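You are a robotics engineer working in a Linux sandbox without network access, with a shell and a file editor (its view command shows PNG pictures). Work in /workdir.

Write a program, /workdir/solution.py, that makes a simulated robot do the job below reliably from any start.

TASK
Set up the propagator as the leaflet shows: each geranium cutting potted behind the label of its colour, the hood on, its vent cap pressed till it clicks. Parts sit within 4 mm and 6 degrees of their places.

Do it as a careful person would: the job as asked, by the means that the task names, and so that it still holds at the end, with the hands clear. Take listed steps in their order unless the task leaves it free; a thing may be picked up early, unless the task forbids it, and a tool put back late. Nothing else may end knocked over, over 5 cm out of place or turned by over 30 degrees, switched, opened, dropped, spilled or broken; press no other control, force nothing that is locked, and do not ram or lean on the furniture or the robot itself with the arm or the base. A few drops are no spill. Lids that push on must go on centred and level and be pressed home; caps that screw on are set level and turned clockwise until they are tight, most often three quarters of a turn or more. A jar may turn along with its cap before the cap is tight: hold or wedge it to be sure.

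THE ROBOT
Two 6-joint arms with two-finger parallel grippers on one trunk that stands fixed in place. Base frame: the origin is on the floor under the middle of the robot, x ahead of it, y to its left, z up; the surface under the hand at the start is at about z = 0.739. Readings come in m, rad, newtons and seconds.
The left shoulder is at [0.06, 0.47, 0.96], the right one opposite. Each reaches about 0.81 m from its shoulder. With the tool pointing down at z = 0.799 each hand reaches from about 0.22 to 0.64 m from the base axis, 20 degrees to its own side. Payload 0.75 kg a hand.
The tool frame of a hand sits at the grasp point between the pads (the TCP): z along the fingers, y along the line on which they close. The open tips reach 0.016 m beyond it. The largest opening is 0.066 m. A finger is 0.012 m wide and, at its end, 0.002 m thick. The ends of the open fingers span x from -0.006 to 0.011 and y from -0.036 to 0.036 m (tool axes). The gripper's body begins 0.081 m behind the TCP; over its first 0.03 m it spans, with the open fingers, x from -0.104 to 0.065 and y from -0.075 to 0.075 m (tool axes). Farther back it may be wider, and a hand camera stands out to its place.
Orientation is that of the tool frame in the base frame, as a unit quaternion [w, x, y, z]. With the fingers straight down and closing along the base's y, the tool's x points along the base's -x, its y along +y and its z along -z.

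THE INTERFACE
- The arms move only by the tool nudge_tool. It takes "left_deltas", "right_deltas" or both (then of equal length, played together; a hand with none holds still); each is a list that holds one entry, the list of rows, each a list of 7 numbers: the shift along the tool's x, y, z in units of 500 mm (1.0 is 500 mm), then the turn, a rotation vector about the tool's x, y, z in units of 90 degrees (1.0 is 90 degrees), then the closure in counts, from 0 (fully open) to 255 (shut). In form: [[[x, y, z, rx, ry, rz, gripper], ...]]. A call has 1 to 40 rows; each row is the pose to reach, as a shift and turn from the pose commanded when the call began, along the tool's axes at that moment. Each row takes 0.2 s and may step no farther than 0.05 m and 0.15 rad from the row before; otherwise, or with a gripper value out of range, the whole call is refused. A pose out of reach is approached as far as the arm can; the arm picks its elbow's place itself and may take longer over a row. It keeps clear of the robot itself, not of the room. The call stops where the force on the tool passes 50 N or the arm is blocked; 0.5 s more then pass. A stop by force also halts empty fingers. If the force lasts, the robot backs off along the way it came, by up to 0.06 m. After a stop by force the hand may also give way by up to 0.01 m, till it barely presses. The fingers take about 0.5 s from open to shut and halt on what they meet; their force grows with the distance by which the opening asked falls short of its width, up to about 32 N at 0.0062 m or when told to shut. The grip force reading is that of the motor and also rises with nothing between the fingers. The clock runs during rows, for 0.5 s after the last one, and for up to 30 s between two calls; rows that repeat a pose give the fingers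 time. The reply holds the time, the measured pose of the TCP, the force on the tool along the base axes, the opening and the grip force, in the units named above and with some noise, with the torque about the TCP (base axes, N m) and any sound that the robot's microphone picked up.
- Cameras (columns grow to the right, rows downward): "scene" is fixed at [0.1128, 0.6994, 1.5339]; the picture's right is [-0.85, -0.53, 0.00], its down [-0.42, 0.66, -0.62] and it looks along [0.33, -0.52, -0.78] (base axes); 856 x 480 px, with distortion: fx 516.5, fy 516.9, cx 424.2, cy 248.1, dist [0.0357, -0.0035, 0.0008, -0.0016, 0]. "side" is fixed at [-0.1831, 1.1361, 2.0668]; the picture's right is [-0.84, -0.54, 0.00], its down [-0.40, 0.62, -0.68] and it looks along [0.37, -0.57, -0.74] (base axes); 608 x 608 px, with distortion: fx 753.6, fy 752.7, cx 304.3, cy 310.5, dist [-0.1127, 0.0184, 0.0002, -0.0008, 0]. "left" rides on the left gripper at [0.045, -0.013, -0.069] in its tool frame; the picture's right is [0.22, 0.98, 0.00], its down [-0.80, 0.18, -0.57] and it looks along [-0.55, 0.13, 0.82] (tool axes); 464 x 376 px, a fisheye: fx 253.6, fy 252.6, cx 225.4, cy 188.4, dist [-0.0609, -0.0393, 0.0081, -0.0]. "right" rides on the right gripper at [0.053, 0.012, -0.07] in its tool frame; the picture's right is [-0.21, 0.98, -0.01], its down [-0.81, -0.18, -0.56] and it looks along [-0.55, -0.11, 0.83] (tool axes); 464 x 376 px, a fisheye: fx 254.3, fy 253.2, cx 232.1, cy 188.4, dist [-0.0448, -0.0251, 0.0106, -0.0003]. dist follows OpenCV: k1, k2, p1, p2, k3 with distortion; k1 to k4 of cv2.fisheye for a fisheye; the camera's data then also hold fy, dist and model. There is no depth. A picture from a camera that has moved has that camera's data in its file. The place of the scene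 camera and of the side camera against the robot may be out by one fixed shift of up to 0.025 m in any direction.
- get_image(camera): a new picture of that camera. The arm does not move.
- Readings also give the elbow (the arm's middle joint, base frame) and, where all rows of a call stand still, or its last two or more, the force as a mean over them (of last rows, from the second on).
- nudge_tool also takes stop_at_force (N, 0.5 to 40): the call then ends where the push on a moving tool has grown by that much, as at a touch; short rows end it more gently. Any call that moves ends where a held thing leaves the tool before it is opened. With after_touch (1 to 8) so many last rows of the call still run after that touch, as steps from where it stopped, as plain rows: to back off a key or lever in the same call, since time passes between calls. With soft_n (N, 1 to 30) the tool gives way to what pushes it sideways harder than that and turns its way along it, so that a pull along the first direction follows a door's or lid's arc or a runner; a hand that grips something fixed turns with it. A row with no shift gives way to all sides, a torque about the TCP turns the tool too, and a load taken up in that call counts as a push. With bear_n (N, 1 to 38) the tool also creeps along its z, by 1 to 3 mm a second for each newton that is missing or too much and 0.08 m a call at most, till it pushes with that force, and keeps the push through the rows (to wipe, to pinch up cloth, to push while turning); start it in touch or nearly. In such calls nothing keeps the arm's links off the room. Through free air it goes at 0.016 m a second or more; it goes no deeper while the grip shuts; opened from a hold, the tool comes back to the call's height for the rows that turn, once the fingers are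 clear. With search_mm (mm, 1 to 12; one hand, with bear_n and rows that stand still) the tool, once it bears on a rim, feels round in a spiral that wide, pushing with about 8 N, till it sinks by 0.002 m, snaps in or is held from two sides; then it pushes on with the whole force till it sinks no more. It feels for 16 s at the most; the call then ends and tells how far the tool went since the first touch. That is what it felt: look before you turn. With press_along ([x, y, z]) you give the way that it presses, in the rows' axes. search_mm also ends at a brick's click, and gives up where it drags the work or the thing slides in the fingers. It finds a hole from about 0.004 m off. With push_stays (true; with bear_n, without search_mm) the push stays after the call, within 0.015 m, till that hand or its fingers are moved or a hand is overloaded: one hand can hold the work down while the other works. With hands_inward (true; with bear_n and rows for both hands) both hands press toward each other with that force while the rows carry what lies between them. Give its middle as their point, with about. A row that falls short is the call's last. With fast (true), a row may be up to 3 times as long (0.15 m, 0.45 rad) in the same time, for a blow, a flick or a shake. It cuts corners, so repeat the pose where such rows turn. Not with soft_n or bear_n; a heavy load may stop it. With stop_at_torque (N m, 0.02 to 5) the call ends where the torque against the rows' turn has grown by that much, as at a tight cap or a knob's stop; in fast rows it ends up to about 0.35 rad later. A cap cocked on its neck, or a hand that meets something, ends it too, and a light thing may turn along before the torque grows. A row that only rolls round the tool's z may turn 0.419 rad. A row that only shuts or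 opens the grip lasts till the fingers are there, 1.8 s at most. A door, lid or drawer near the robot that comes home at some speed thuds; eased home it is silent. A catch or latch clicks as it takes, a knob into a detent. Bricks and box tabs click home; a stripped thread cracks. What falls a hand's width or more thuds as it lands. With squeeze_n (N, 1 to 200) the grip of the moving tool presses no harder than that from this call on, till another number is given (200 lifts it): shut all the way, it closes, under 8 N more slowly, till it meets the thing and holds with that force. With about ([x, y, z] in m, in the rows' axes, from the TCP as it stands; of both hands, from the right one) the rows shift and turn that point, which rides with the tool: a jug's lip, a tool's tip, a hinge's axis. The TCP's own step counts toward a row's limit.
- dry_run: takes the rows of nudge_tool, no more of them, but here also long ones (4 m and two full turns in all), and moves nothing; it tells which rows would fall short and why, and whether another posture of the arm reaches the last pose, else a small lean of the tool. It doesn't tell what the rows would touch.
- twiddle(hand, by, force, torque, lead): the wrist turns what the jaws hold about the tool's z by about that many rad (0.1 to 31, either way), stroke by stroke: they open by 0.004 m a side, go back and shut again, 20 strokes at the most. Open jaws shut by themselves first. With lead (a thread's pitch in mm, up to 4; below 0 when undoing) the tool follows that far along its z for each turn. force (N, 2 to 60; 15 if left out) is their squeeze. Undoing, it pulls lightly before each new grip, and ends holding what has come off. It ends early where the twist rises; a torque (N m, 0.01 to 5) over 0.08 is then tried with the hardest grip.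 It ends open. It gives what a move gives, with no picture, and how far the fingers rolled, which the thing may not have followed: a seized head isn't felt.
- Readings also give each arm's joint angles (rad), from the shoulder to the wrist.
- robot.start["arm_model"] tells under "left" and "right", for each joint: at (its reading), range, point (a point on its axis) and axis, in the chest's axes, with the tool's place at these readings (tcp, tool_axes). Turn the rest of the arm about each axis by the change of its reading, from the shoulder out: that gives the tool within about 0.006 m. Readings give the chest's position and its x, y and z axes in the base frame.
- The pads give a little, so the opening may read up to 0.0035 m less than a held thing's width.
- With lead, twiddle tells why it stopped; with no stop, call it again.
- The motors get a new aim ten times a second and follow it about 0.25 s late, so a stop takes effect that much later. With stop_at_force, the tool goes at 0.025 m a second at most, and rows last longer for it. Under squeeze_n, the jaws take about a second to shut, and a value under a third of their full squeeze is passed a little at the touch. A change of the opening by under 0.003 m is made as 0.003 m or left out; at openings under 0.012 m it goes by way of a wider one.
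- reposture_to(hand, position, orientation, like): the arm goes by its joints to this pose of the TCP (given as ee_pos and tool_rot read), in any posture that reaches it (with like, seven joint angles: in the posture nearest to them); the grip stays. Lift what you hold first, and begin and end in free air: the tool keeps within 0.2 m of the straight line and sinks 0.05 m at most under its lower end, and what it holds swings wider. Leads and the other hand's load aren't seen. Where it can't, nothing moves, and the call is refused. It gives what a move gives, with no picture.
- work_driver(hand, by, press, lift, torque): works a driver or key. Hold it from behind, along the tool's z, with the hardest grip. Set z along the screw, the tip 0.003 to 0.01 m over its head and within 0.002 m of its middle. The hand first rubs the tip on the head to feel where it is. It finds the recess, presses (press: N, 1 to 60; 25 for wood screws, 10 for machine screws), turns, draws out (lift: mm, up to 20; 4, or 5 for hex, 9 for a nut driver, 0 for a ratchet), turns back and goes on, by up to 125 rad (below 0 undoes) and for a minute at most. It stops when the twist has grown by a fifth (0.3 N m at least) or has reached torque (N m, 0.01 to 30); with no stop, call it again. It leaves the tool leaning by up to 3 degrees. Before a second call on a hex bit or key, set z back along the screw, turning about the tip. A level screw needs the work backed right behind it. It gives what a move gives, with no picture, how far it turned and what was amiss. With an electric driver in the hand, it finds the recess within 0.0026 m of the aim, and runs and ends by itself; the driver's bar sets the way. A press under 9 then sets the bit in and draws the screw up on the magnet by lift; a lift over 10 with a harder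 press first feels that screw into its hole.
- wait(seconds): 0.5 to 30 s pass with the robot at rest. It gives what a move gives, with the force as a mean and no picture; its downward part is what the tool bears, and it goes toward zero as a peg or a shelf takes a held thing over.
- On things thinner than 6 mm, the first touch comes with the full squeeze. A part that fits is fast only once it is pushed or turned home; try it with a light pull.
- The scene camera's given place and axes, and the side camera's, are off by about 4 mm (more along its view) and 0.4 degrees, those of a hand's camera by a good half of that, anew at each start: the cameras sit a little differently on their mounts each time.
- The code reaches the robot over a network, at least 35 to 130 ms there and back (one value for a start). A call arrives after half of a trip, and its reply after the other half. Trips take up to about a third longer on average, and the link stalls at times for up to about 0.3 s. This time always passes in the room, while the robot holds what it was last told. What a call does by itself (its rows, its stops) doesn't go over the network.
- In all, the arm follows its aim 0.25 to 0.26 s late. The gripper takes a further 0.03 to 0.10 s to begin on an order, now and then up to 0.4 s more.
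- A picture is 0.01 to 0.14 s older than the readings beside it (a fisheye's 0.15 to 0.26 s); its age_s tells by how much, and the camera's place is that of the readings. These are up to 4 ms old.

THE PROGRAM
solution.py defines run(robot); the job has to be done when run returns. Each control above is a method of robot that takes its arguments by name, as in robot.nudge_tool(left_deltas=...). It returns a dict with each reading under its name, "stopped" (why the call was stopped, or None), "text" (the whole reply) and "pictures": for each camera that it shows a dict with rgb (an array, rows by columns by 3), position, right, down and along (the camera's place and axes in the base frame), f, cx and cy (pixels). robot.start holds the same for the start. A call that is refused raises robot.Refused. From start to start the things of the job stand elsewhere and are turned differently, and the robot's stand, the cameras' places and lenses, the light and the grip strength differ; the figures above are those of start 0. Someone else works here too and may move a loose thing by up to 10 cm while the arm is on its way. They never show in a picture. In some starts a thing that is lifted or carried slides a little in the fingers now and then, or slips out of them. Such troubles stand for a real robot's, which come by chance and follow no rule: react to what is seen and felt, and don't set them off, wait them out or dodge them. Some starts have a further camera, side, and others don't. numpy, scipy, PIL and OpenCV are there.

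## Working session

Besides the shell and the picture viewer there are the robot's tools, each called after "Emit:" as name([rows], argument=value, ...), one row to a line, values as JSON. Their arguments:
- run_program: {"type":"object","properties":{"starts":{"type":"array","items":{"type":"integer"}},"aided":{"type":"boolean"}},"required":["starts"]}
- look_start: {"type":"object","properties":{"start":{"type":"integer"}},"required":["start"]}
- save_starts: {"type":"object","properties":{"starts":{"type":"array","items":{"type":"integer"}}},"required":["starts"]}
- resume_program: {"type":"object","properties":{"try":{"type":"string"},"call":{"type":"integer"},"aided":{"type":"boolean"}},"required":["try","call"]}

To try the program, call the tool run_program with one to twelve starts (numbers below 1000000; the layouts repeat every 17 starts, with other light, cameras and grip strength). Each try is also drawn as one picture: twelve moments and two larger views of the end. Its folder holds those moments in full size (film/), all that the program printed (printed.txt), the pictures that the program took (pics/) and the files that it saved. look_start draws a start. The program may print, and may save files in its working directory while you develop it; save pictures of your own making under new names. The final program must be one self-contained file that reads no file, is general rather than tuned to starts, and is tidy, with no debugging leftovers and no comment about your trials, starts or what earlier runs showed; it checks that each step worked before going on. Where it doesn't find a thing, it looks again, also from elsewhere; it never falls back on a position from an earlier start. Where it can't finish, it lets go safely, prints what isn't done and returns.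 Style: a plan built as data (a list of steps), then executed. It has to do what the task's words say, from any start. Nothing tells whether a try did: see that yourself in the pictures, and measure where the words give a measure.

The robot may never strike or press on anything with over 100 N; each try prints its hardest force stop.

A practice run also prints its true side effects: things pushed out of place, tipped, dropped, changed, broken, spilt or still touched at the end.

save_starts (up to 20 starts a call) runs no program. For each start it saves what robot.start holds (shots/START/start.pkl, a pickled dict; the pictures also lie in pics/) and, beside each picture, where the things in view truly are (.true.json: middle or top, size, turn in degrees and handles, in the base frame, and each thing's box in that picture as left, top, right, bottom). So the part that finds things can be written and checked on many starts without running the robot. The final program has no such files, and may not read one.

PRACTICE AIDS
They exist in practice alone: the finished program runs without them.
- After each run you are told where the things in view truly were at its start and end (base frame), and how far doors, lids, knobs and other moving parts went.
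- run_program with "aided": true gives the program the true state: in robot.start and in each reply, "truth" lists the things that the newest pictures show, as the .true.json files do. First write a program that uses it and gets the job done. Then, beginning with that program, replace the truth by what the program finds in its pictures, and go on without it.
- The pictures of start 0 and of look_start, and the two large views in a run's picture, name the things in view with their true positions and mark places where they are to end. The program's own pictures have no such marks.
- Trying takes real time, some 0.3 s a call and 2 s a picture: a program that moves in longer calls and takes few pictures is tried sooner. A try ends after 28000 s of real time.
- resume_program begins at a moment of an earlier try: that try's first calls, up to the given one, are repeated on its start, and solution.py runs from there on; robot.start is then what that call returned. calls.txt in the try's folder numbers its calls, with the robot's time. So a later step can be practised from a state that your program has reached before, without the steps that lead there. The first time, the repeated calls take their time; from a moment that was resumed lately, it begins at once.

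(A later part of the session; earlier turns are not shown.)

```bash
cd /workdir && ls -la . src runs && wc -l src/*.py *.py
```

```text
.:
total 740
drwxr-xr-x  8 agent agent   4096 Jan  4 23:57 .
drwxr-xr-x 22 root  root    4096 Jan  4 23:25 ..
-rw-r--r--  1 agent agent   2216 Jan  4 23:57 ba.out
-rw-r--r--  1 agent agent   3928 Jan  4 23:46 ba.py
-rw-r--r--  1 agent agent   3214 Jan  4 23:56 baf.py
-rw-r--r--  1 agent agent   3103 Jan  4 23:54 cal1.py
-rw-r--r--  1 agent agent  89292 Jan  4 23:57 cal_002_start0.pkl
-rw-r--r--  1 agent agent 185271 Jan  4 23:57 cal_003_start14.pkl
-rw-r--r--  1 agent agent 185373 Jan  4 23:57 cal_003_start15.pkl
-rw-r--r--  1 agent agent 185356 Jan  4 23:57 cal_003_start2.pkl
-rw-r--r--  1 agent agent   2764 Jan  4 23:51 carve.py
-rw-r--r--  1 agent agent   1815 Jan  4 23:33 devlib.py
-rw-r--r--  1 agent agent   1549 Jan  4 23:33 ex1.py
-rw-r--r--  1 agent agent   2626 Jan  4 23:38 ex2.py
-rw-r--r--  1 agent agent    691 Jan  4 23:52 ex3.py
-rw-r--r--  1 agent agent   2048 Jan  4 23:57 kerr.py
-rw-r--r--  1 agent agent   1394 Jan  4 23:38 kin.py
-rw-r--r--  1 agent agent    923 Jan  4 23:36 mont.py
-rw-r--r--  1 agent agent    808 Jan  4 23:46 off.py
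drwxr-xr-x  2 agent agent   4096 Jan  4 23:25 pics
drwxr-xr-x  7 agent agent   4096 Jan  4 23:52 runs
drwxr-xr-x 19 agent agent   4096 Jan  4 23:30 shots
-rw-r--r--  1 agent agent   4922 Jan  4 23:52 solution.py
-rw-r--r--  1 agent agent   1662 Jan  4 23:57 sp.pkl
drwxr-xr-x  2 agent agent   4096 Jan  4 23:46 src
drwxr-xr-x  3 agent agent   4096 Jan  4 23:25 start0
drwxr-xr-x  2 agent agent   4096 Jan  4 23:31 v

runs:
total 28
drwxr-xr-x 7 agent agent 4096 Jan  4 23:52 .
drwxr-xr-x 8 agent agent 4096 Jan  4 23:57 ..
drwxr-xr-x 4 agent agent 4096 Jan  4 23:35 002_start0
drwxr-xr-x 4 agent agent 4096 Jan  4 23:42 003_start14
drwxr-xr-x 4 agent agent 4096 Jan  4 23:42 003_start15
drwxr-xr-x 4 agent agent 4096 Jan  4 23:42 003_start2
drwxr-xr-x 4 agent agent 4096 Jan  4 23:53 004_start3

src:
total 48
drwxr-xr-x 2 agent agent  4096 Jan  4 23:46 .
drwxr-xr-x 8 agent agent  4096 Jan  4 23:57 ..
-rw-r--r-- 1 agent agent  1808 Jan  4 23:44 10_geometry.py
-rw-r--r-- 1 agent agent  4629 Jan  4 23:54 20_solids.py
-rw-r--r-- 1 agent agent  4331 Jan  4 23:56 25_kit.py
-rw-r--r-- 1 agent agent  3777 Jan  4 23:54 30_picture.py
-rw-r--r-- 1 agent agent  3429 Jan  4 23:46 40_world.py
-rw-r--r-- 1 agent agent 11953 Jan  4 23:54 45_fitting.py
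   81 src/10_geometry.py
   97 src/20_solids.py
   85 src/25_kit.py
   79 src/30_picture.py
  102 src/40_world.py
  202 src/45_fitting.py
   60 ba.py
   48 baf.py
   47 cal1.py
   39 carve.py
   31 devlib.py
   20 ex1.py
   43 ex2.py
   13 ex3.py
   35 kerr.py
   27 kin.py
   15 mont.py
   14 off.py
   88 solution.py
 1126 total
```

```bash
cd /workdir && cat src/10_geometry.py src/20_solids.py src/25_kit.py
```

```text
import math
from dataclasses import dataclass, field

import cv2
import numpy as np
from scipy.spatial import ConvexHull

MM = 0.001
DEG = math.pi / 180
X, Y, Z = np.eye(3)


# ---------------------------------------------------------------- poses (4 x 4)

def rotation(vector):
    return cv2.Rodrigues(np.asarray(vector, float))[0]


def rotation_vector(matrix):
    skew = 0.5 * np.array([matrix[2, 1] - matrix[1, 2], matrix[0, 2] - matrix[2, 0], matrix[1, 0] - matrix[0, 1]])
    if np.trace(matrix[:3, :3]) > 2.9999:
        return skew
    return cv2.Rodrigues(np.ascontiguousarray(matrix[:3, :3]))[0].ravel()


def pose(place=(0, 0, 0), axes=None):
    result = np.eye(4)
    result[:3, 3] = place
    if axes is not None:
        result[:3, :3] = axes
    return result


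def turn(vector):
    return pose(axes=rotation(vector))


def twist(six):
    return pose(six[:3], rotation(six[3:]))


def inverse(frame):
    axes = frame[:3, :3].T
    return pose(-axes @ frame[:3, 3], axes)


def moved(frame, points):
    return np.asarray(points) @ frame[:3, :3].T + frame[:3, 3]


def raised(frame, height):
    return pose(Z * height) @ frame


def heading(frame):
    return math.atan2(frame[1, 0], frame[0, 0])


def lean(frame):
    return math.acos(min(1.0, max(-1.0, frame[2, 2])))


def gap_between(a, b):
    """Distance and angle from one pose to another."""
    step = inverse(a) @ b
    return np.linalg.norm(step[:3, 3]), np.linalg.norm(rotation_vector(step))


def blend(a, b, share):
    step = inverse(a) @ b
    return a @ pose(step[:3, 3] * share, rotation(rotation_vector(step) * share))


def wrapped(angle, period=2 * math.pi):
    return (angle + period / 2) % period - period / 2


def unit(vectors):
    return vectors / (np.linalg.norm(vectors, axis=-1, keepdims=True) + 1e-12)


# ---------------------------------------------------------------- shapes

def stroke(start, end, outward, count):
    """Edge samples on a straight line; each row holds point, tangent and outward direction."""
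    start, end = np.asarray(start, float), np.asarray(end, float)
    share = (np.arange(count)[:, None] + 0.7) / (count + 0.4)
    return np.hstack([start + share * (end - start), np.tile([*unit(end - start), *outward], (count, 1))])


def circle(radius, height, count, middle=(0, 0), outward=1):
    angle = (np.arange(count) + 0.5) * 2 * math.pi / count
    radial = np.stack([np.cos(angle), np.sin(angle), 0 * angle], 1)
    return np.hstack([radial * radius + [*middle, height], np.cross(Z, radial), radial * outward])


def rectangle(half, height, counts, middle=(0, 0), outward=1):
    middle = np.array([*middle, height])
    sides = []
    for along, across, count, length, width in ((X, Y, counts[0], *half), (Y, X, counts[1], *half[::-1])):
        for side in (-1, 1):
            centre = middle + across * side * width
            sides.append(stroke(centre - along * length, centre + along * length, across * side * outward, count))
    return np.vstack(sides)


class Hull:
    """A convex solid of one material. With a spacing (mm), its edges are sampled for fitting."""

    def __init__(self, material, corners, spacing=None):
        self.material = material
        self.corners = np.asarray(corners, float)
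        hull = ConvexHull(self.corners)
        self.planes = np.unique(hull.equations.round(5), axis=0)
        samples, faces = [np.zeros((0, 9))], [np.zeros((0, 2, 4))]
        creases = {tuple(sorted(np.delete(face, k))): hull.equations[[number, other]]
                   for number, face in enumerate(hull.simplices if spacing else ())
                   for k, other in enumerate(hull.neighbors[number])}
        for ends, pair in sorted(creases.items()):
            start, end = self.corners[list(ends)]
            count = int(np.linalg.norm(end - start) / spacing + 0.53)
            if pair[0, :3] @ pair[1, :3] < 0.9:
                samples.append(stroke(start, end, unit(pair[:, :3].sum(0)), count))
                faces.append(np.tile(pair, (count, 1, 1)))
        self.samples, self.faces = np.vstack(samples), np.vstack(faces)

    def outline(self, eye):
        """Edge samples, and which of them lie on the outline as seen from the eye."""
        facing = self.faces @ [*eye, 1] > 0
        return self.samples, facing[:, 0] != facing[:, 1]

    def entry(self, eye, rays, margin=0.0):
        """How far along each ray the solid begins (infinite where the ray misses it)."""
        slope = rays @ self.planes[:, :3].T
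        slope[np.abs(slope) < 1e-9] = 1e-9
        crossing = (margin - self.planes[:, :3] @ eye - self.planes[:, 3]) / slope
        first = np.where(slope < 0, crossing, 0).max(1)
        last = np.where(slope > 0, crossing, np.inf).min(1)
        return np.where(first < last, first, np.inf)

    def distance(self, points):
        return (points @ self.planes[:, :3].T + self.planes[:, 3]).max(-1)


def corners_of(xs, ys, zs):
    return [(x, y, z) for x in xs for y in ys for z in zs]


def box(material, xs, ys, zs, spacing=None):
    return Hull(material, corners_of(xs, ys, zs), spacing)


class Cone(Hull):
    def __init__(self, material, radii, heights, counts=(0, 0)):
        self.radii, self.heights, self.counts = radii, heights, counts
        super().__init__(material, np.vstack([circle(r, z, 20)[:, :3] for r, z in zip(radii, heights)]))

    def outline(self, eye):
        if not self.counts[0]:
            return super().outline(eye)
        (r0, r1), (z0, z1) = self.radii, self.heights
        flare = (r1 - r0) / (z1 - z0)
        samples, shown = [], []
        for radius, height, side in ((r0, z0, -1), (r1, z1, 1)):
            ring = circle(radius, height, self.counts[0])
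            wall_seen = ((eye - ring[:, :3]) * (ring[:, 6:] - flare * Z)).sum(1) > 0
            ring[:, 6:] = unit(ring[:, 6:] + side * Z)
            samples.append(ring)
            shown.append(wall_seen != (side * (eye[2] - height) > 0))
        cosine = (r0 + flare * (eye[2] - z0)) / (math.hypot(*eye[:2]) + 1e-9)
        for side in (-1, 1):
            angle = math.atan2(eye[1], eye[0]) + side * math.acos(np.clip(cosine, -1, 1))
            radial = np.array([math.cos(angle), math.sin(angle), 0])
            samples.append(stroke(radial * r0 + Z * z0, radial * r1 + Z * z1, radial, self.counts[1]))
            shown.append(np.full(self.counts[1], abs(cosine) < 0.9))
        return np.vstack(samples), np.concatenate(shown)


@dataclass
class Shape:
    """A thing's form in mm, its origin in the middle of its foot."""
    solids: list
    marks: list = field(default_factory=list)  # (samples, material inside, material outside) on upper faces

    def __post_init__(self):
        self.corners = np.vstack([solid.corners for solid in self.solids])
        self.middle = (self.corners.min(0) + self.corners.max(0)) / 2
        self.radius = np.linalg.norm(self.corners - self.middle, axis=1).max()


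COLOURS = {
    "table": (125, 130, 130), "grid": (138, 148, 150), "shade": (100, 105, 105), "slot": (55, 58, 58),
    "green": (25, 48, 32), "mat": (80, 78, 74), "clay": (140, 76, 56), "hollow": (80, 42, 30),
    "soil": (42, 36, 32), "leaf": (50, 90, 45), "red": (150, 30, 35), "white": (190, 190, 175),
    "pink": (190, 90, 140), "purple": (85, 45, 140), "yellow": (210, 175, 55), "wood": (100, 80, 58),
    "hand": (42, 45, 52), "band": (40, 48, 46), "clear": (140, 160, 168),
}
TINTS = {name: np.log(np.array(rgb) + 16.0) for name, rgb in COLOURS.items()}


def frame_of(material, outer, inner, heights, spacing):
    """Four boxes round a rectangle."""
    boxes = []
    for side in (-1, 1):
        boxes.append(box(material, (-outer[0], outer[0]), (side * inner[1], side * outer[1]), heights, spacing))
        boxes.append(box(material, (side * inner[0], side * outer[0]), (-outer[1], outer[1]), heights, spacing))
    return boxes


def base_shape(lx=146, ly=59, top=45.5, lip=37, wx=142.4, wy=55.5, ix=138.4, iy=51.5, wt=39, floor=7.5, fx=140, fy=53, fz=0, wb=5, ledge=132.5, lz1=25):
    return Shape([*frame_of("green", (lx, ly), (lx - 2.5, ly - 2.5), (lip, top), 9),
                  *frame_of("green", (wx, wy), (ix, iy), (floor, wt), 9),
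                  box("green", (-wx, wx), (-wy, wy), (wb, 6.9), 9),
                  box("green", (-fx, fx), (-fy, fy), (fz, 5), 9),
                  *(box("green", (side * ledge, side * ix), (-iy, iy), (floor, lz1), 9) for side in (-1, 1)),
                  box("mat", (-ix, ix), (-iy, iy), (5, floor))])


def grid_shape(hx=136.3, hy=49.3, top=7.9, pitch=65.7, hole_y=11.7, r=23.2, slot_y=-35.7, sx=9, sy=1.8):
    marks = [(rectangle((hx, hy), top, (30, 14)), "grid", "shade")]
    for x in pitch * (np.arange(4) - 1.5):
        marks.append((circle(r, top, 20, (x, hole_y), -1), "grid", "shade"))
        marks.append((rectangle((sx, sy), top, (5, 1), (x, slot_y), -1), "grid", "slot"))
    return Shape([box("grid", (-hx, hx), (-hy, hy), (0, top))], marks)


def pot_shape(r=27.5, top=50.3, rim=43, r1=25, r0=18, ri=22.6, zi=50.3):
    return Shape([Cone("clay", (r0, r1), (0, rim), (20, 5)), Cone("clay", (r, r), (rim, top), (32, 1))],
                 [(circle(ri, zi, 24, outward=-1), "clay", "hollow")])


def cap_shape(r=15.5, top=17.4, under=9, r0=8):
    return Shape([Cone("yellow", (r0, r0), (0, under), (16, 1)), Cone("yellow", (r, r), (under, top), (28, 2))])


def label_shape(colour, hx=8.7, hy=1.5, top=60):
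    return Shape([box(colour, (-hx, hx), (-hy, hy), (0, top), 4)])


def cutting_shape(colour, r0=14, r1=19.2, plug=39, fr=10, fz=92, ft=6, top=98):
    return Shape([Cone("soil", (r0, r1), (0, plug), (24, 6)), Cone("leaf", (3, 3), (plug, fz)),
                  Cone("leaf", (14, 24), (52, 74)), Cone(colour, (fr, ft), (fz, top), (14, 1))])


def hood_shape(hx=141.8, hy=54.8, band=6, ix=139.5, iy=52.5, tx=141, ty=54, roof=93.5, gx=23, gy=6.2, top=111.2, vx=87.5, vy=0, vr=9.7, vz=94):
    return Shape([*frame_of("band", (hx, hy), (ix, iy), (0, band), 11),
                  box("clear", (-tx, tx), (-ty, ty), (band, roof), 13),
                  box("green", (-gx, gx), (-gy, gy), (roof, top), 4)],
                 [(circle(vr, vz, 20, (vx, vy), -1), "clear", "shade")])


def finger_shape(side):
    """One finger in the tool's axes, its pad at y = 0."""
    def section(xs, ys, z):
        return corners_of(xs, side * np.array(ys), (z,))

    tip, waist = section((-0.85, 9.1), (0, 1.68), 15.85), section((-16.47, 17.72), (4.29, 20.87), -28)
    root = [(x, side * y, z) for y in (5.8, 21.5)
            for x, z in ((-22, -44), (19, -41), (30, -50), (33, -57), (31, -64), (31, -81), (-19, -81), (-25, -57))]
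    return Shape([Hull("hand", tip + waist, 3), Hull("hand", waist + section((-22.5, 21), (5.9, 21.5), -45)),
                  Hull("hand", root)])
```

```bash
cd /workdir && cat src/30_picture.py src/40_world.py src/45_fitting.py
```

```text
# ---------------------------------------------------------------- pictures

class Picture:
    """One camera picture with its lens model. Colours are logarithms, so gain and cast cancel in differences."""

    def __init__(self, name, data):
        self.name = name
        self.rgb = np.asarray(data["rgb"])
        self.focal = np.array([data["f"], data.get("fy", data["f"])], float)
        self.centre = np.array([data["cx"], data["cy"]], float)
        self.dist = np.r_[data.get("dist", []), np.zeros(5)][:5]
        self.fisheye = data.get("model") == "fisheye"
        left, _, right = np.linalg.svd(np.array([data["right"], data["down"], data["along"]], float).T)
        self.told = pose(data["position"], left @ right)
        self.plain = cv2.GaussianBlur(self.rgb.astype(np.float32), (0, 0), 0.6) + 16
        self.colour = np.log(self.plain)
        self.blurred = {}
        self.angles = np.linspace(0, 1.45 if self.fisheye else 0.9, 300)
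        self.radii = np.maximum.accumulate(self._radius(self.angles))
        self.usable = self._usable_area()

    def _radius(self, angle):
        k = self.dist
        if self.fisheye:
            square = angle * angle
            return angle * (1 + square * (k[0] + square * (k[1] + square * (k[2] + square * k[3]))))
        slope = np.tan(np.minimum(angle, 0.9))
        square = slope * slope
        return slope * (1 + square * (k[0] + square * (k[1] + square * k[4])))

    def _usable_area(self):
        rows, columns = self.rgb.shape[:2]
        area = np.zeros((rows, columns), np.float32)
        area[3:-3, 3:-3] = 1
        if self.fisheye:
            v, u = np.mgrid[:rows, :columns]
            ring = np.hypot(u - self.centre[0], v - self.centre[1]).astype(int)
            lit = np.bincount(ring.ravel(), self.rgb.max(2).ravel() > 14) / np.maximum(1, np.bincount(ring.ravel()))
            area[ring > np.flatnonzero(lit > 0.5).max() - 7] = 0
        return area

    def project(self, points):
        """Pixels of points given in the camera's frame."""
        sideways = np.hypot(points[..., 0], points[..., 1]) + 1e-9
        angle = np.arctan2(sideways, points[..., 2])
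        radius = np.where(angle < self.angles[-1], self._radius(angle), 9.0)
        flat = points[..., :2] * (radius / sideways)[..., None]
        if not self.fisheye:
            skew = self.dist[[3, 2]]
            flat = flat * (1 + 2 * flat @ skew)[..., None] + (radius * radius)[..., None] * skew
        return flat * self.focal + self.centre

    def rays(self, pixels):
        """Unit directions, in the camera's frame, that pixels look along."""
        flat = (np.asarray(pixels, float) - self.centre) / self.focal
        if not self.fisheye:
            skew = self.dist[[3, 2]]
            flat = flat * (1 - 2 * flat @ skew)[..., None] - (flat * flat).sum(-1)[..., None] * skew
        angle = np.interp(np.linalg.norm(flat, axis=-1), self.radii, self.angles)[..., None]
        return np.concatenate([unit(flat) * np.sin(angle), np.cos(angle)], -1)

    def smooth(self, blur):
        if blur not in self.blurred:
            self.blurred[blur] = cv2.GaussianBlur(self.colour, (0, 0), blur) if blur else self.colour
        return self.blurred[blur]

    def shows(self, pixels):
        return lookup(self.usable, pixels) > 0.99


def lookup(image, pixels):
    """Interpolated values of an image at an array of pixels."""
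    flat = np.asarray(pixels, np.float32).reshape(-1, 2)
    padded = np.zeros((len(flat) // 1024 + 1, 1024, 2), np.float32)
    padded.reshape(-1, 2)[:len(flat)] = flat
    values = cv2.remap(image, padded, None, cv2.INTER_LINEAR, borderMode=cv2.BORDER_REPLICATE)
    return values.reshape(-1, *image.shape[2:])[:len(flat)].reshape(np.shape(pixels)[:-1] + image.shape[2:])


# ---------------------------------------------------------------- what the robot believes

class Belief:
    """One Gaussian over all that is uncertain: calibration, table height, kit size and every pose."""

    def __init__(self):
        self.mean = np.zeros(0)
        self.cov = np.zeros((0, 0))

    def add(self, spread, mean=0.0):
        index = len(self.mean) + np.arange(len(spread))
        self.mean = np.pad(self.mean, (0, len(spread)))
        self.cov = np.pad(self.cov, (0, len(spread)))
        self.reset(index, spread, mean)
        return index

    def reset(self, index, spread, mean=0.0):
        self.mean[index] = mean
        self.cov[index, :] = self.cov[:, index] = 0
        self.loosen(index, spread)

    def loosen(self, index, spread):
        self.cov[index, index] += np.square(spread)

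    def root(self, index):
        """A matrix that turns independent unit deviations into deviations of these entries."""
        block = self.cov[np.ix_(index, index)]
        size = np.sqrt(np.abs(np.diag(block))) + 1e-9
        values, vectors = np.linalg.eigh(block / size / size[:, None])
        return size[:, None] * vectors * np.sqrt(np.maximum(values, 0))


def spread(shift, tilt):
    """Standard deviations of a pose from mm and degrees (one number each, or one an axis)."""
    return np.r_[np.ones(3) * shift * MM, np.ones(3) * tilt * DEG]


class Frame:
    """A pose that depends on some entries (index) of the belief."""

    def __init__(self, belief, index, at):
        self.belief, self.index, self.at = belief, index, at

    @property
    def pose(self):
        return self.at(self.belief.mean)


def slopes(function, state, index):
    """A function's value and its derivatives by some entries of the state."""
    value, changes = function(state), []
    for entry in index:
        nudged = state.copy()
        nudged[entry] += 1e-6
        changes.append((function(nudged) - value) / 1e-6)
    return value, np.array(changes)


class Thing:
    """A shape that rides on a parent: the table, another thing or a hand."""

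    def __init__(self, world, name, shape, scaled=True):
        self.world, self.belief = world, world.belief
        self.name, self.shape, self.scaled = name, shape, scaled
        self.own = self.belief.add(np.zeros(6))
        self.parent = None
        self.local = np.eye(4)

    def put(self, parent, local, uncertainty):
        """Place the thing on a parent. On another thing, local is given for a kit of the nominal size."""
        self.parent, self.local = parent, local
        self.belief.reset(self.own, uncertainty)

    @property
    def index(self):
        return np.unique(np.r_[self.parent.index, self.own, self.world.size_index])

    def at(self, state):
        local = self.local.copy()
        if isinstance(self.parent, Thing):
            local[:3, 3] *= state[self.world.size_index]
        return self.parent.at(state) @ local @ twist(state[self.own])

    def model_at(self, state):
        """From the shape's mm to the base frame."""
        model = self.at(state)
        model[:3, :3] *= MM * (state[self.world.size_index] if self.scaled else 1)
        return model

    @property
    def pose(self):
        return self.at(self.belief.mean)

    @property
    def model(self):
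        return self.model_at(self.belief.mean)

    @property
    def middle(self):
        return moved(self.model, self.shape.middle)


# ---------------------------------------------------------------- fitting shapes to pictures

def edge_samples(shape, eye):
    """All edge samples of a shape: rows, whether they face the eye, tint inside, tint outside (nan: what's behind)."""
    rows, shown, inside, outside = [], [], [], []
    groups = [(*solid.outline(eye), solid.material, None) for solid in shape.solids]
    groups += [(samples, samples[:, 2] < eye[2], inner, outer) for samples, inner, outer in shape.marks]
    for samples, facing, inner, outer in groups:
        rows.append(samples)
        shown.append(facing)
        inside.append(np.tile(TINTS[inner], (len(samples), 1)))
        outside.append(np.tile(TINTS[outer] if outer else [np.nan] * 3, (len(samples), 1)))
    return np.vstack(rows), np.concatenate(shown), np.vstack(inside), np.vstack(outside)


def first_hits(placed, eye, rays, margin=0.0):
    """Distance to the first opaque solid along each ray, and its tint. placed: (shape, model matrix) pairs."""
    distance = np.full(len(rays), np.inf)
    tint = np.tile(TINTS["table"], (len(rays), 1))
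    for shape, model in placed:
        back = np.linalg.inv(model)
        local_eye, local_rays = moved(back, eye), rays @ back[:3, :3].T
        miss = np.linalg.norm(np.cross(shape.middle - local_eye, unit(local_rays)), axis=1)
        near = np.flatnonzero(miss < shape.radius + margin)
        for solid in shape.solids if len(near) else ():
            if solid.material != "clear":
                entry = solid.entry(local_eye, local_rays[near], margin)
                nearer = entry < distance[near]
                distance[near[nearer]] = entry[nearer]
                tint[near[nearer]] = TINTS[solid.material]
    return distance, tint


class Edges:
    """The edges of a shape that should show in a picture, with the colour step expected across each."""

    def __init__(self, picture, camera, shape, model, others):
        eye, seen_from = camera[:3, 3], inverse(camera) @ model
        rows, shown, inside, outside = edge_samples(shape, moved(np.linalg.inv(model), eye))
        pixels = picture.project(moved(seen_from, rows[:, :3]))
        numbers = np.flatnonzero(shown & picture.shows(pixels))
        rows, inside, outside, pixels = rows[numbers], inside[numbers], outside[numbers], pixels[numbers]
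        points = rows[:, :3]
        along = picture.project(moved(seen_from, points + 0.2 * rows[:, 3:6])) - pixels
        outward = picture.project(moved(seen_from, points + 0.2 * rows[:, 6:])) - pixels
        normals = unit(along)[:, ::-1] * [1, -1]
        normals *= np.sign((normals * outward).sum(1))[:, None]
        distance = np.linalg.norm(moved(model, points) - eye, axis=1)

        beside = picture.rays(pixels + 1.5 * normals) @ camera[:3, :3].T
        behind, tint = first_hits([(shape, model), *others], eye, beside)
        is_mark = ~np.isnan(outside[:, 0])
        step = inside - np.where(is_mark[:, None], outside, tint)
        hue = step - step.mean(1, keepdims=True)
        blend_of = unit(hue + (step - hue) * np.where(np.linalg.norm(hue, axis=1, keepdims=True) > 0.2, 0.06, 1))
        strength = (blend_of * step).sum(1)
        cover = first_hits(others, eye, unit(moved(model, points) - eye), margin=2.0)[0]
        keep = (strength > 0.15) & (cover > distance - 4 * MM) & (is_mark | (behind > distance - 3 * MM))

        self.picture, self.numbers = picture, numbers[keep]
        self.points, self.pixels, self.normals = points[keep], pixels[keep], normals[keep]
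        self.blend, self.strength, self.distance = blend_of[keep], strength[keep], distance[keep]
        self.contrast = (blend_of * 2 * np.tanh(step / 2)).sum(1)[keep]
        crowd = np.linalg.norm(self.pixels[:, None] - self.pixels, axis=2) < 3
        self.share = 1 / np.maximum(1, (crowd & (self.normals @ self.normals.T > 0.5)).sum(1))

    def agreement(self, pixels, blur, some=slice(None)):
        """How well the picture shows these edges at each set of pixels: 1 at best."""
        reach = self.normals[some] * max(1.2, 1.2 * blur)
        image = self.picture.smooth(blur)
        step = ((lookup(image, pixels - reach) - lookup(image, pixels + reach)) * self.blend[some]).sum(-1)
        return np.tanh(2.5 * np.maximum(step / self.strength[some], -0.05)) @ self.share[some] / self.share[some].sum()

    def locate(self, pixels, reach):
        """Where the picture has each edge, near these pixels, and how clear it is there (0: not found)."""
        offsets = np.arange(-reach - 1.5, reach + 1.75, 0.5)
        line = pixels[:, None] + offsets[:, None] * self.normals[:, None]
        along = (self.normals[:, ::-1] * [1, -1])[:, None]
        colours = sum(lookup(self.picture.plain, line + side * along) for side in (-1.5, -0.5, 0.5, 1.5))
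        profile = (colours / colours.mean(1, keepdims=True) * self.blend[:, None]).sum(2)
        step = (profile[:, :-4] - profile[:, 4:]) / self.contrast[:, None]
        before, here, after = step[:, :-2], step[:, 1:-1], step[:, 2:]
        offsets = offsets[3:-3]
        peaks = np.where((here >= before) & (here > after), here, 0)
        best = (np.minimum(peaks, 0.8) * np.exp(-0.5 * (offsets / reach) ** 2)).argmax(1)
        before, here, after, peak = (values[np.arange(len(best)), best] for values in (before, here, after, peaks))
        shift = offsets[best] + np.clip(0.25 * (before - after) / np.minimum(before - 2 * here + after, -1e-9), -1, 1)
        return pixels + shift[:, None] * self.normals, np.where(peak > 0.12, np.minimum(peak / 0.35, 1), 0)


class Fit:
    """Pulls a copy of the belief toward the edges that some things show in one picture."""

    def __init__(self, world, picture, things):
        self.world, self.belief, self.picture = world, world.belief, picture
        self.camera = world.cameras[picture.name]
        self.state = self.belief.mean.copy()
        self.things = list(things)
        self.support = {}
        self._sample()

    def _sample(self):
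        camera = self.camera.at(self.state)
        placed = {thing: (thing.shape, thing.model_at(self.state)) for thing in self.world.placed()}
        self.edges = {}
        for thing in self.things:
            others = [entry for other, entry in placed.items() if other is not thing]
            edges = Edges(self.picture, camera, *placed[thing], others + self.world.screens(self.picture.name))
            if edges.share.sum() >= 5:
                self.edges[thing] = edges
        self.index = np.unique(np.concatenate([self.camera.index, *(thing.index for thing in self.edges)]))

    def _project(self):
        """For each thing: the pixels of its edges, and their derivatives by the entries in index."""
        view, view_slopes = slopes(lambda state: inverse(self.camera.at(state)), self.state, self.camera.index)
        for thing, edges in self.edges.items():
            model, model_slopes = slopes(thing.model_at, self.state, thing.index)
            change = np.zeros((len(self.index), 4, 4))
            change[np.searchsorted(self.index, self.camera.index)] += view_slopes @ model
            change[np.searchsorted(self.index, thing.index)] += view @ model_slopes
            points = moved(view @ model, edges.points)
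            pixels = self.picture.project(points)
            lens = np.stack([self.picture.project(points + 1e-6 * axis) - pixels for axis in (X, Y, Z)], 2) / 1e-6
            shifts = np.einsum("kij,nj->nik", change[:, :3], np.c_[edges.points, np.ones(len(points))])
            yield edges, pixels, lens @ shifts

    def search(self):
        """Try many of the poses that the belief allows, and narrow down on those that suit the picture."""
        if not self.edges:
            return self
        parts = list(self._project())
        root = self.belief.root(self.index)
        stride = 1 + sum(len(pixels) for _, pixels, _ in parts) // 300
        some = slice(None, None, stride)
        sway = np.vstack([jacobian[some].reshape(-1, len(root)) for _, _, jacobian in parts]) @ root
        _, sizes, modes = np.linalg.svd(sway / math.sqrt(len(sway) / 2), full_matrices=False)
        if sizes[0] < 1.2:
            return self
        count = min(7, (sizes > 0.5).sum())
        sizes, modes = sizes[:count], root @ modes[:count].T
        weights = np.sqrt([edges.share.sum() for edges, _, _ in parts])
        dice = np.random.default_rng(0)
        draws, width = 1.3 * dice.standard_normal((int(np.clip(sizes[0] ** 2 * 20, 300, 3000)), count)), 0.4
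        for _ in range(7):
            blur = min((0, 1, 2, 3), key=lambda level: abs(level - 0.5 * width * sizes[0]))
            merit = sum(weight * edges.agreement(pixels[some] + np.moveaxis(jacobian[some] @ modes @ draws.T, 2, 0),
                                                 blur, some)
                        for weight, (edges, pixels, jacobian) in zip(weights, parts)) / weights.sum()
            best = draws[np.argsort(0.003 * (draws ** 2).sum(1) - merit)[:12]]
            steps = np.minimum(0.5, 0.6 * width * sizes[0] / sizes) * dice.standard_normal((240, count))
            draws, width = np.vstack([best, np.repeat(best, 20, 0) + steps]), width * 0.65
        self.state[self.index] += modes @ best[0]
        self._sample()
        return self

    def refine(self, reaches=(4, 2.5, 2)):
        """An iterated Kalman update on the nearest edges. Sets support: the share of each thing's edges found."""
        if not self.edges:
            return self
        prior = self.belief.cov[np.ix_(self.index, self.index)]
        for reach in reaches:
            begun = (self.state - self.belief.mean)[self.index]
            rows = []
            for edges, pixels, jacobian in self._project():
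                edges.found, clarity = edges.locate(pixels, reach)
                slope = np.einsum("ni,nik->nk", edges.normals, jacobian)
                rows.append((edges, slope, ((edges.found - pixels) * edges.normals).sum(1) + slope @ begun, clarity))
            change = begun
            for tolerance in (reach, reach / 2, 1.0, 0.8):
                self.information, pull = np.zeros_like(prior), np.zeros(len(prior))
                for edges, slope, miss, clarity in rows:
                    edges.weight = clarity * edges.share / (1 + ((miss - slope @ change) / tolerance) ** 2) ** 2
                    information, gradient = self._evidence(edges, slope, miss)
                    self.information += information
                    pull += gradient
                self.gain = np.linalg.inv(np.eye(len(prior)) + self.information @ prior)
                change = prior @ self.gain @ pull
            self.state = self.belief.mean + self.belief.cov[:, self.index] @ self.gain @ pull
        self.surprise = math.sqrt(max(0.0, change @ self.gain @ pull))
        for thing, (edges, slope, miss, clarity) in zip(self.edges, rows):
            allowed = 1.1 + 0.5 * MM * self.picture.focal[0] / edges.distance
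            self.support[thing] = edges.share @ ((clarity > 0) & (abs(miss - slope @ change) < allowed)) / edges.share.sum()
        return self

    def _evidence(self, edges, slope, miss):
        """Normal equations of one thing's edges, allowing for a common shift and swelling of its outline."""
        weight = edges.weight / 0.45 ** 2
        common = np.c_[edges.normals, np.ones(len(miss))]
        slack = 0.15 + 0.12 * MM * self.picture.focal[0] / edges.distance.mean()
        both = np.c_[slope, miss]
        coupling = common.T * weight @ both
        inner = common.T * weight @ common + np.diag(1 / np.array([slack, slack, 0.35]) ** 2)
        normal = both.T * weight @ both - coupling.T @ np.linalg.solve(inner, coupling)
        return normal[:-1, :-1], normal[:-1, -1]

    def accept(self):
        columns = self.belief.cov[:, self.index]
        shrink = columns @ self.gain @ self.information @ columns.T
        self.belief.cov -= (shrink + shrink.T) / 2
        self.belief.mean = self.state
```

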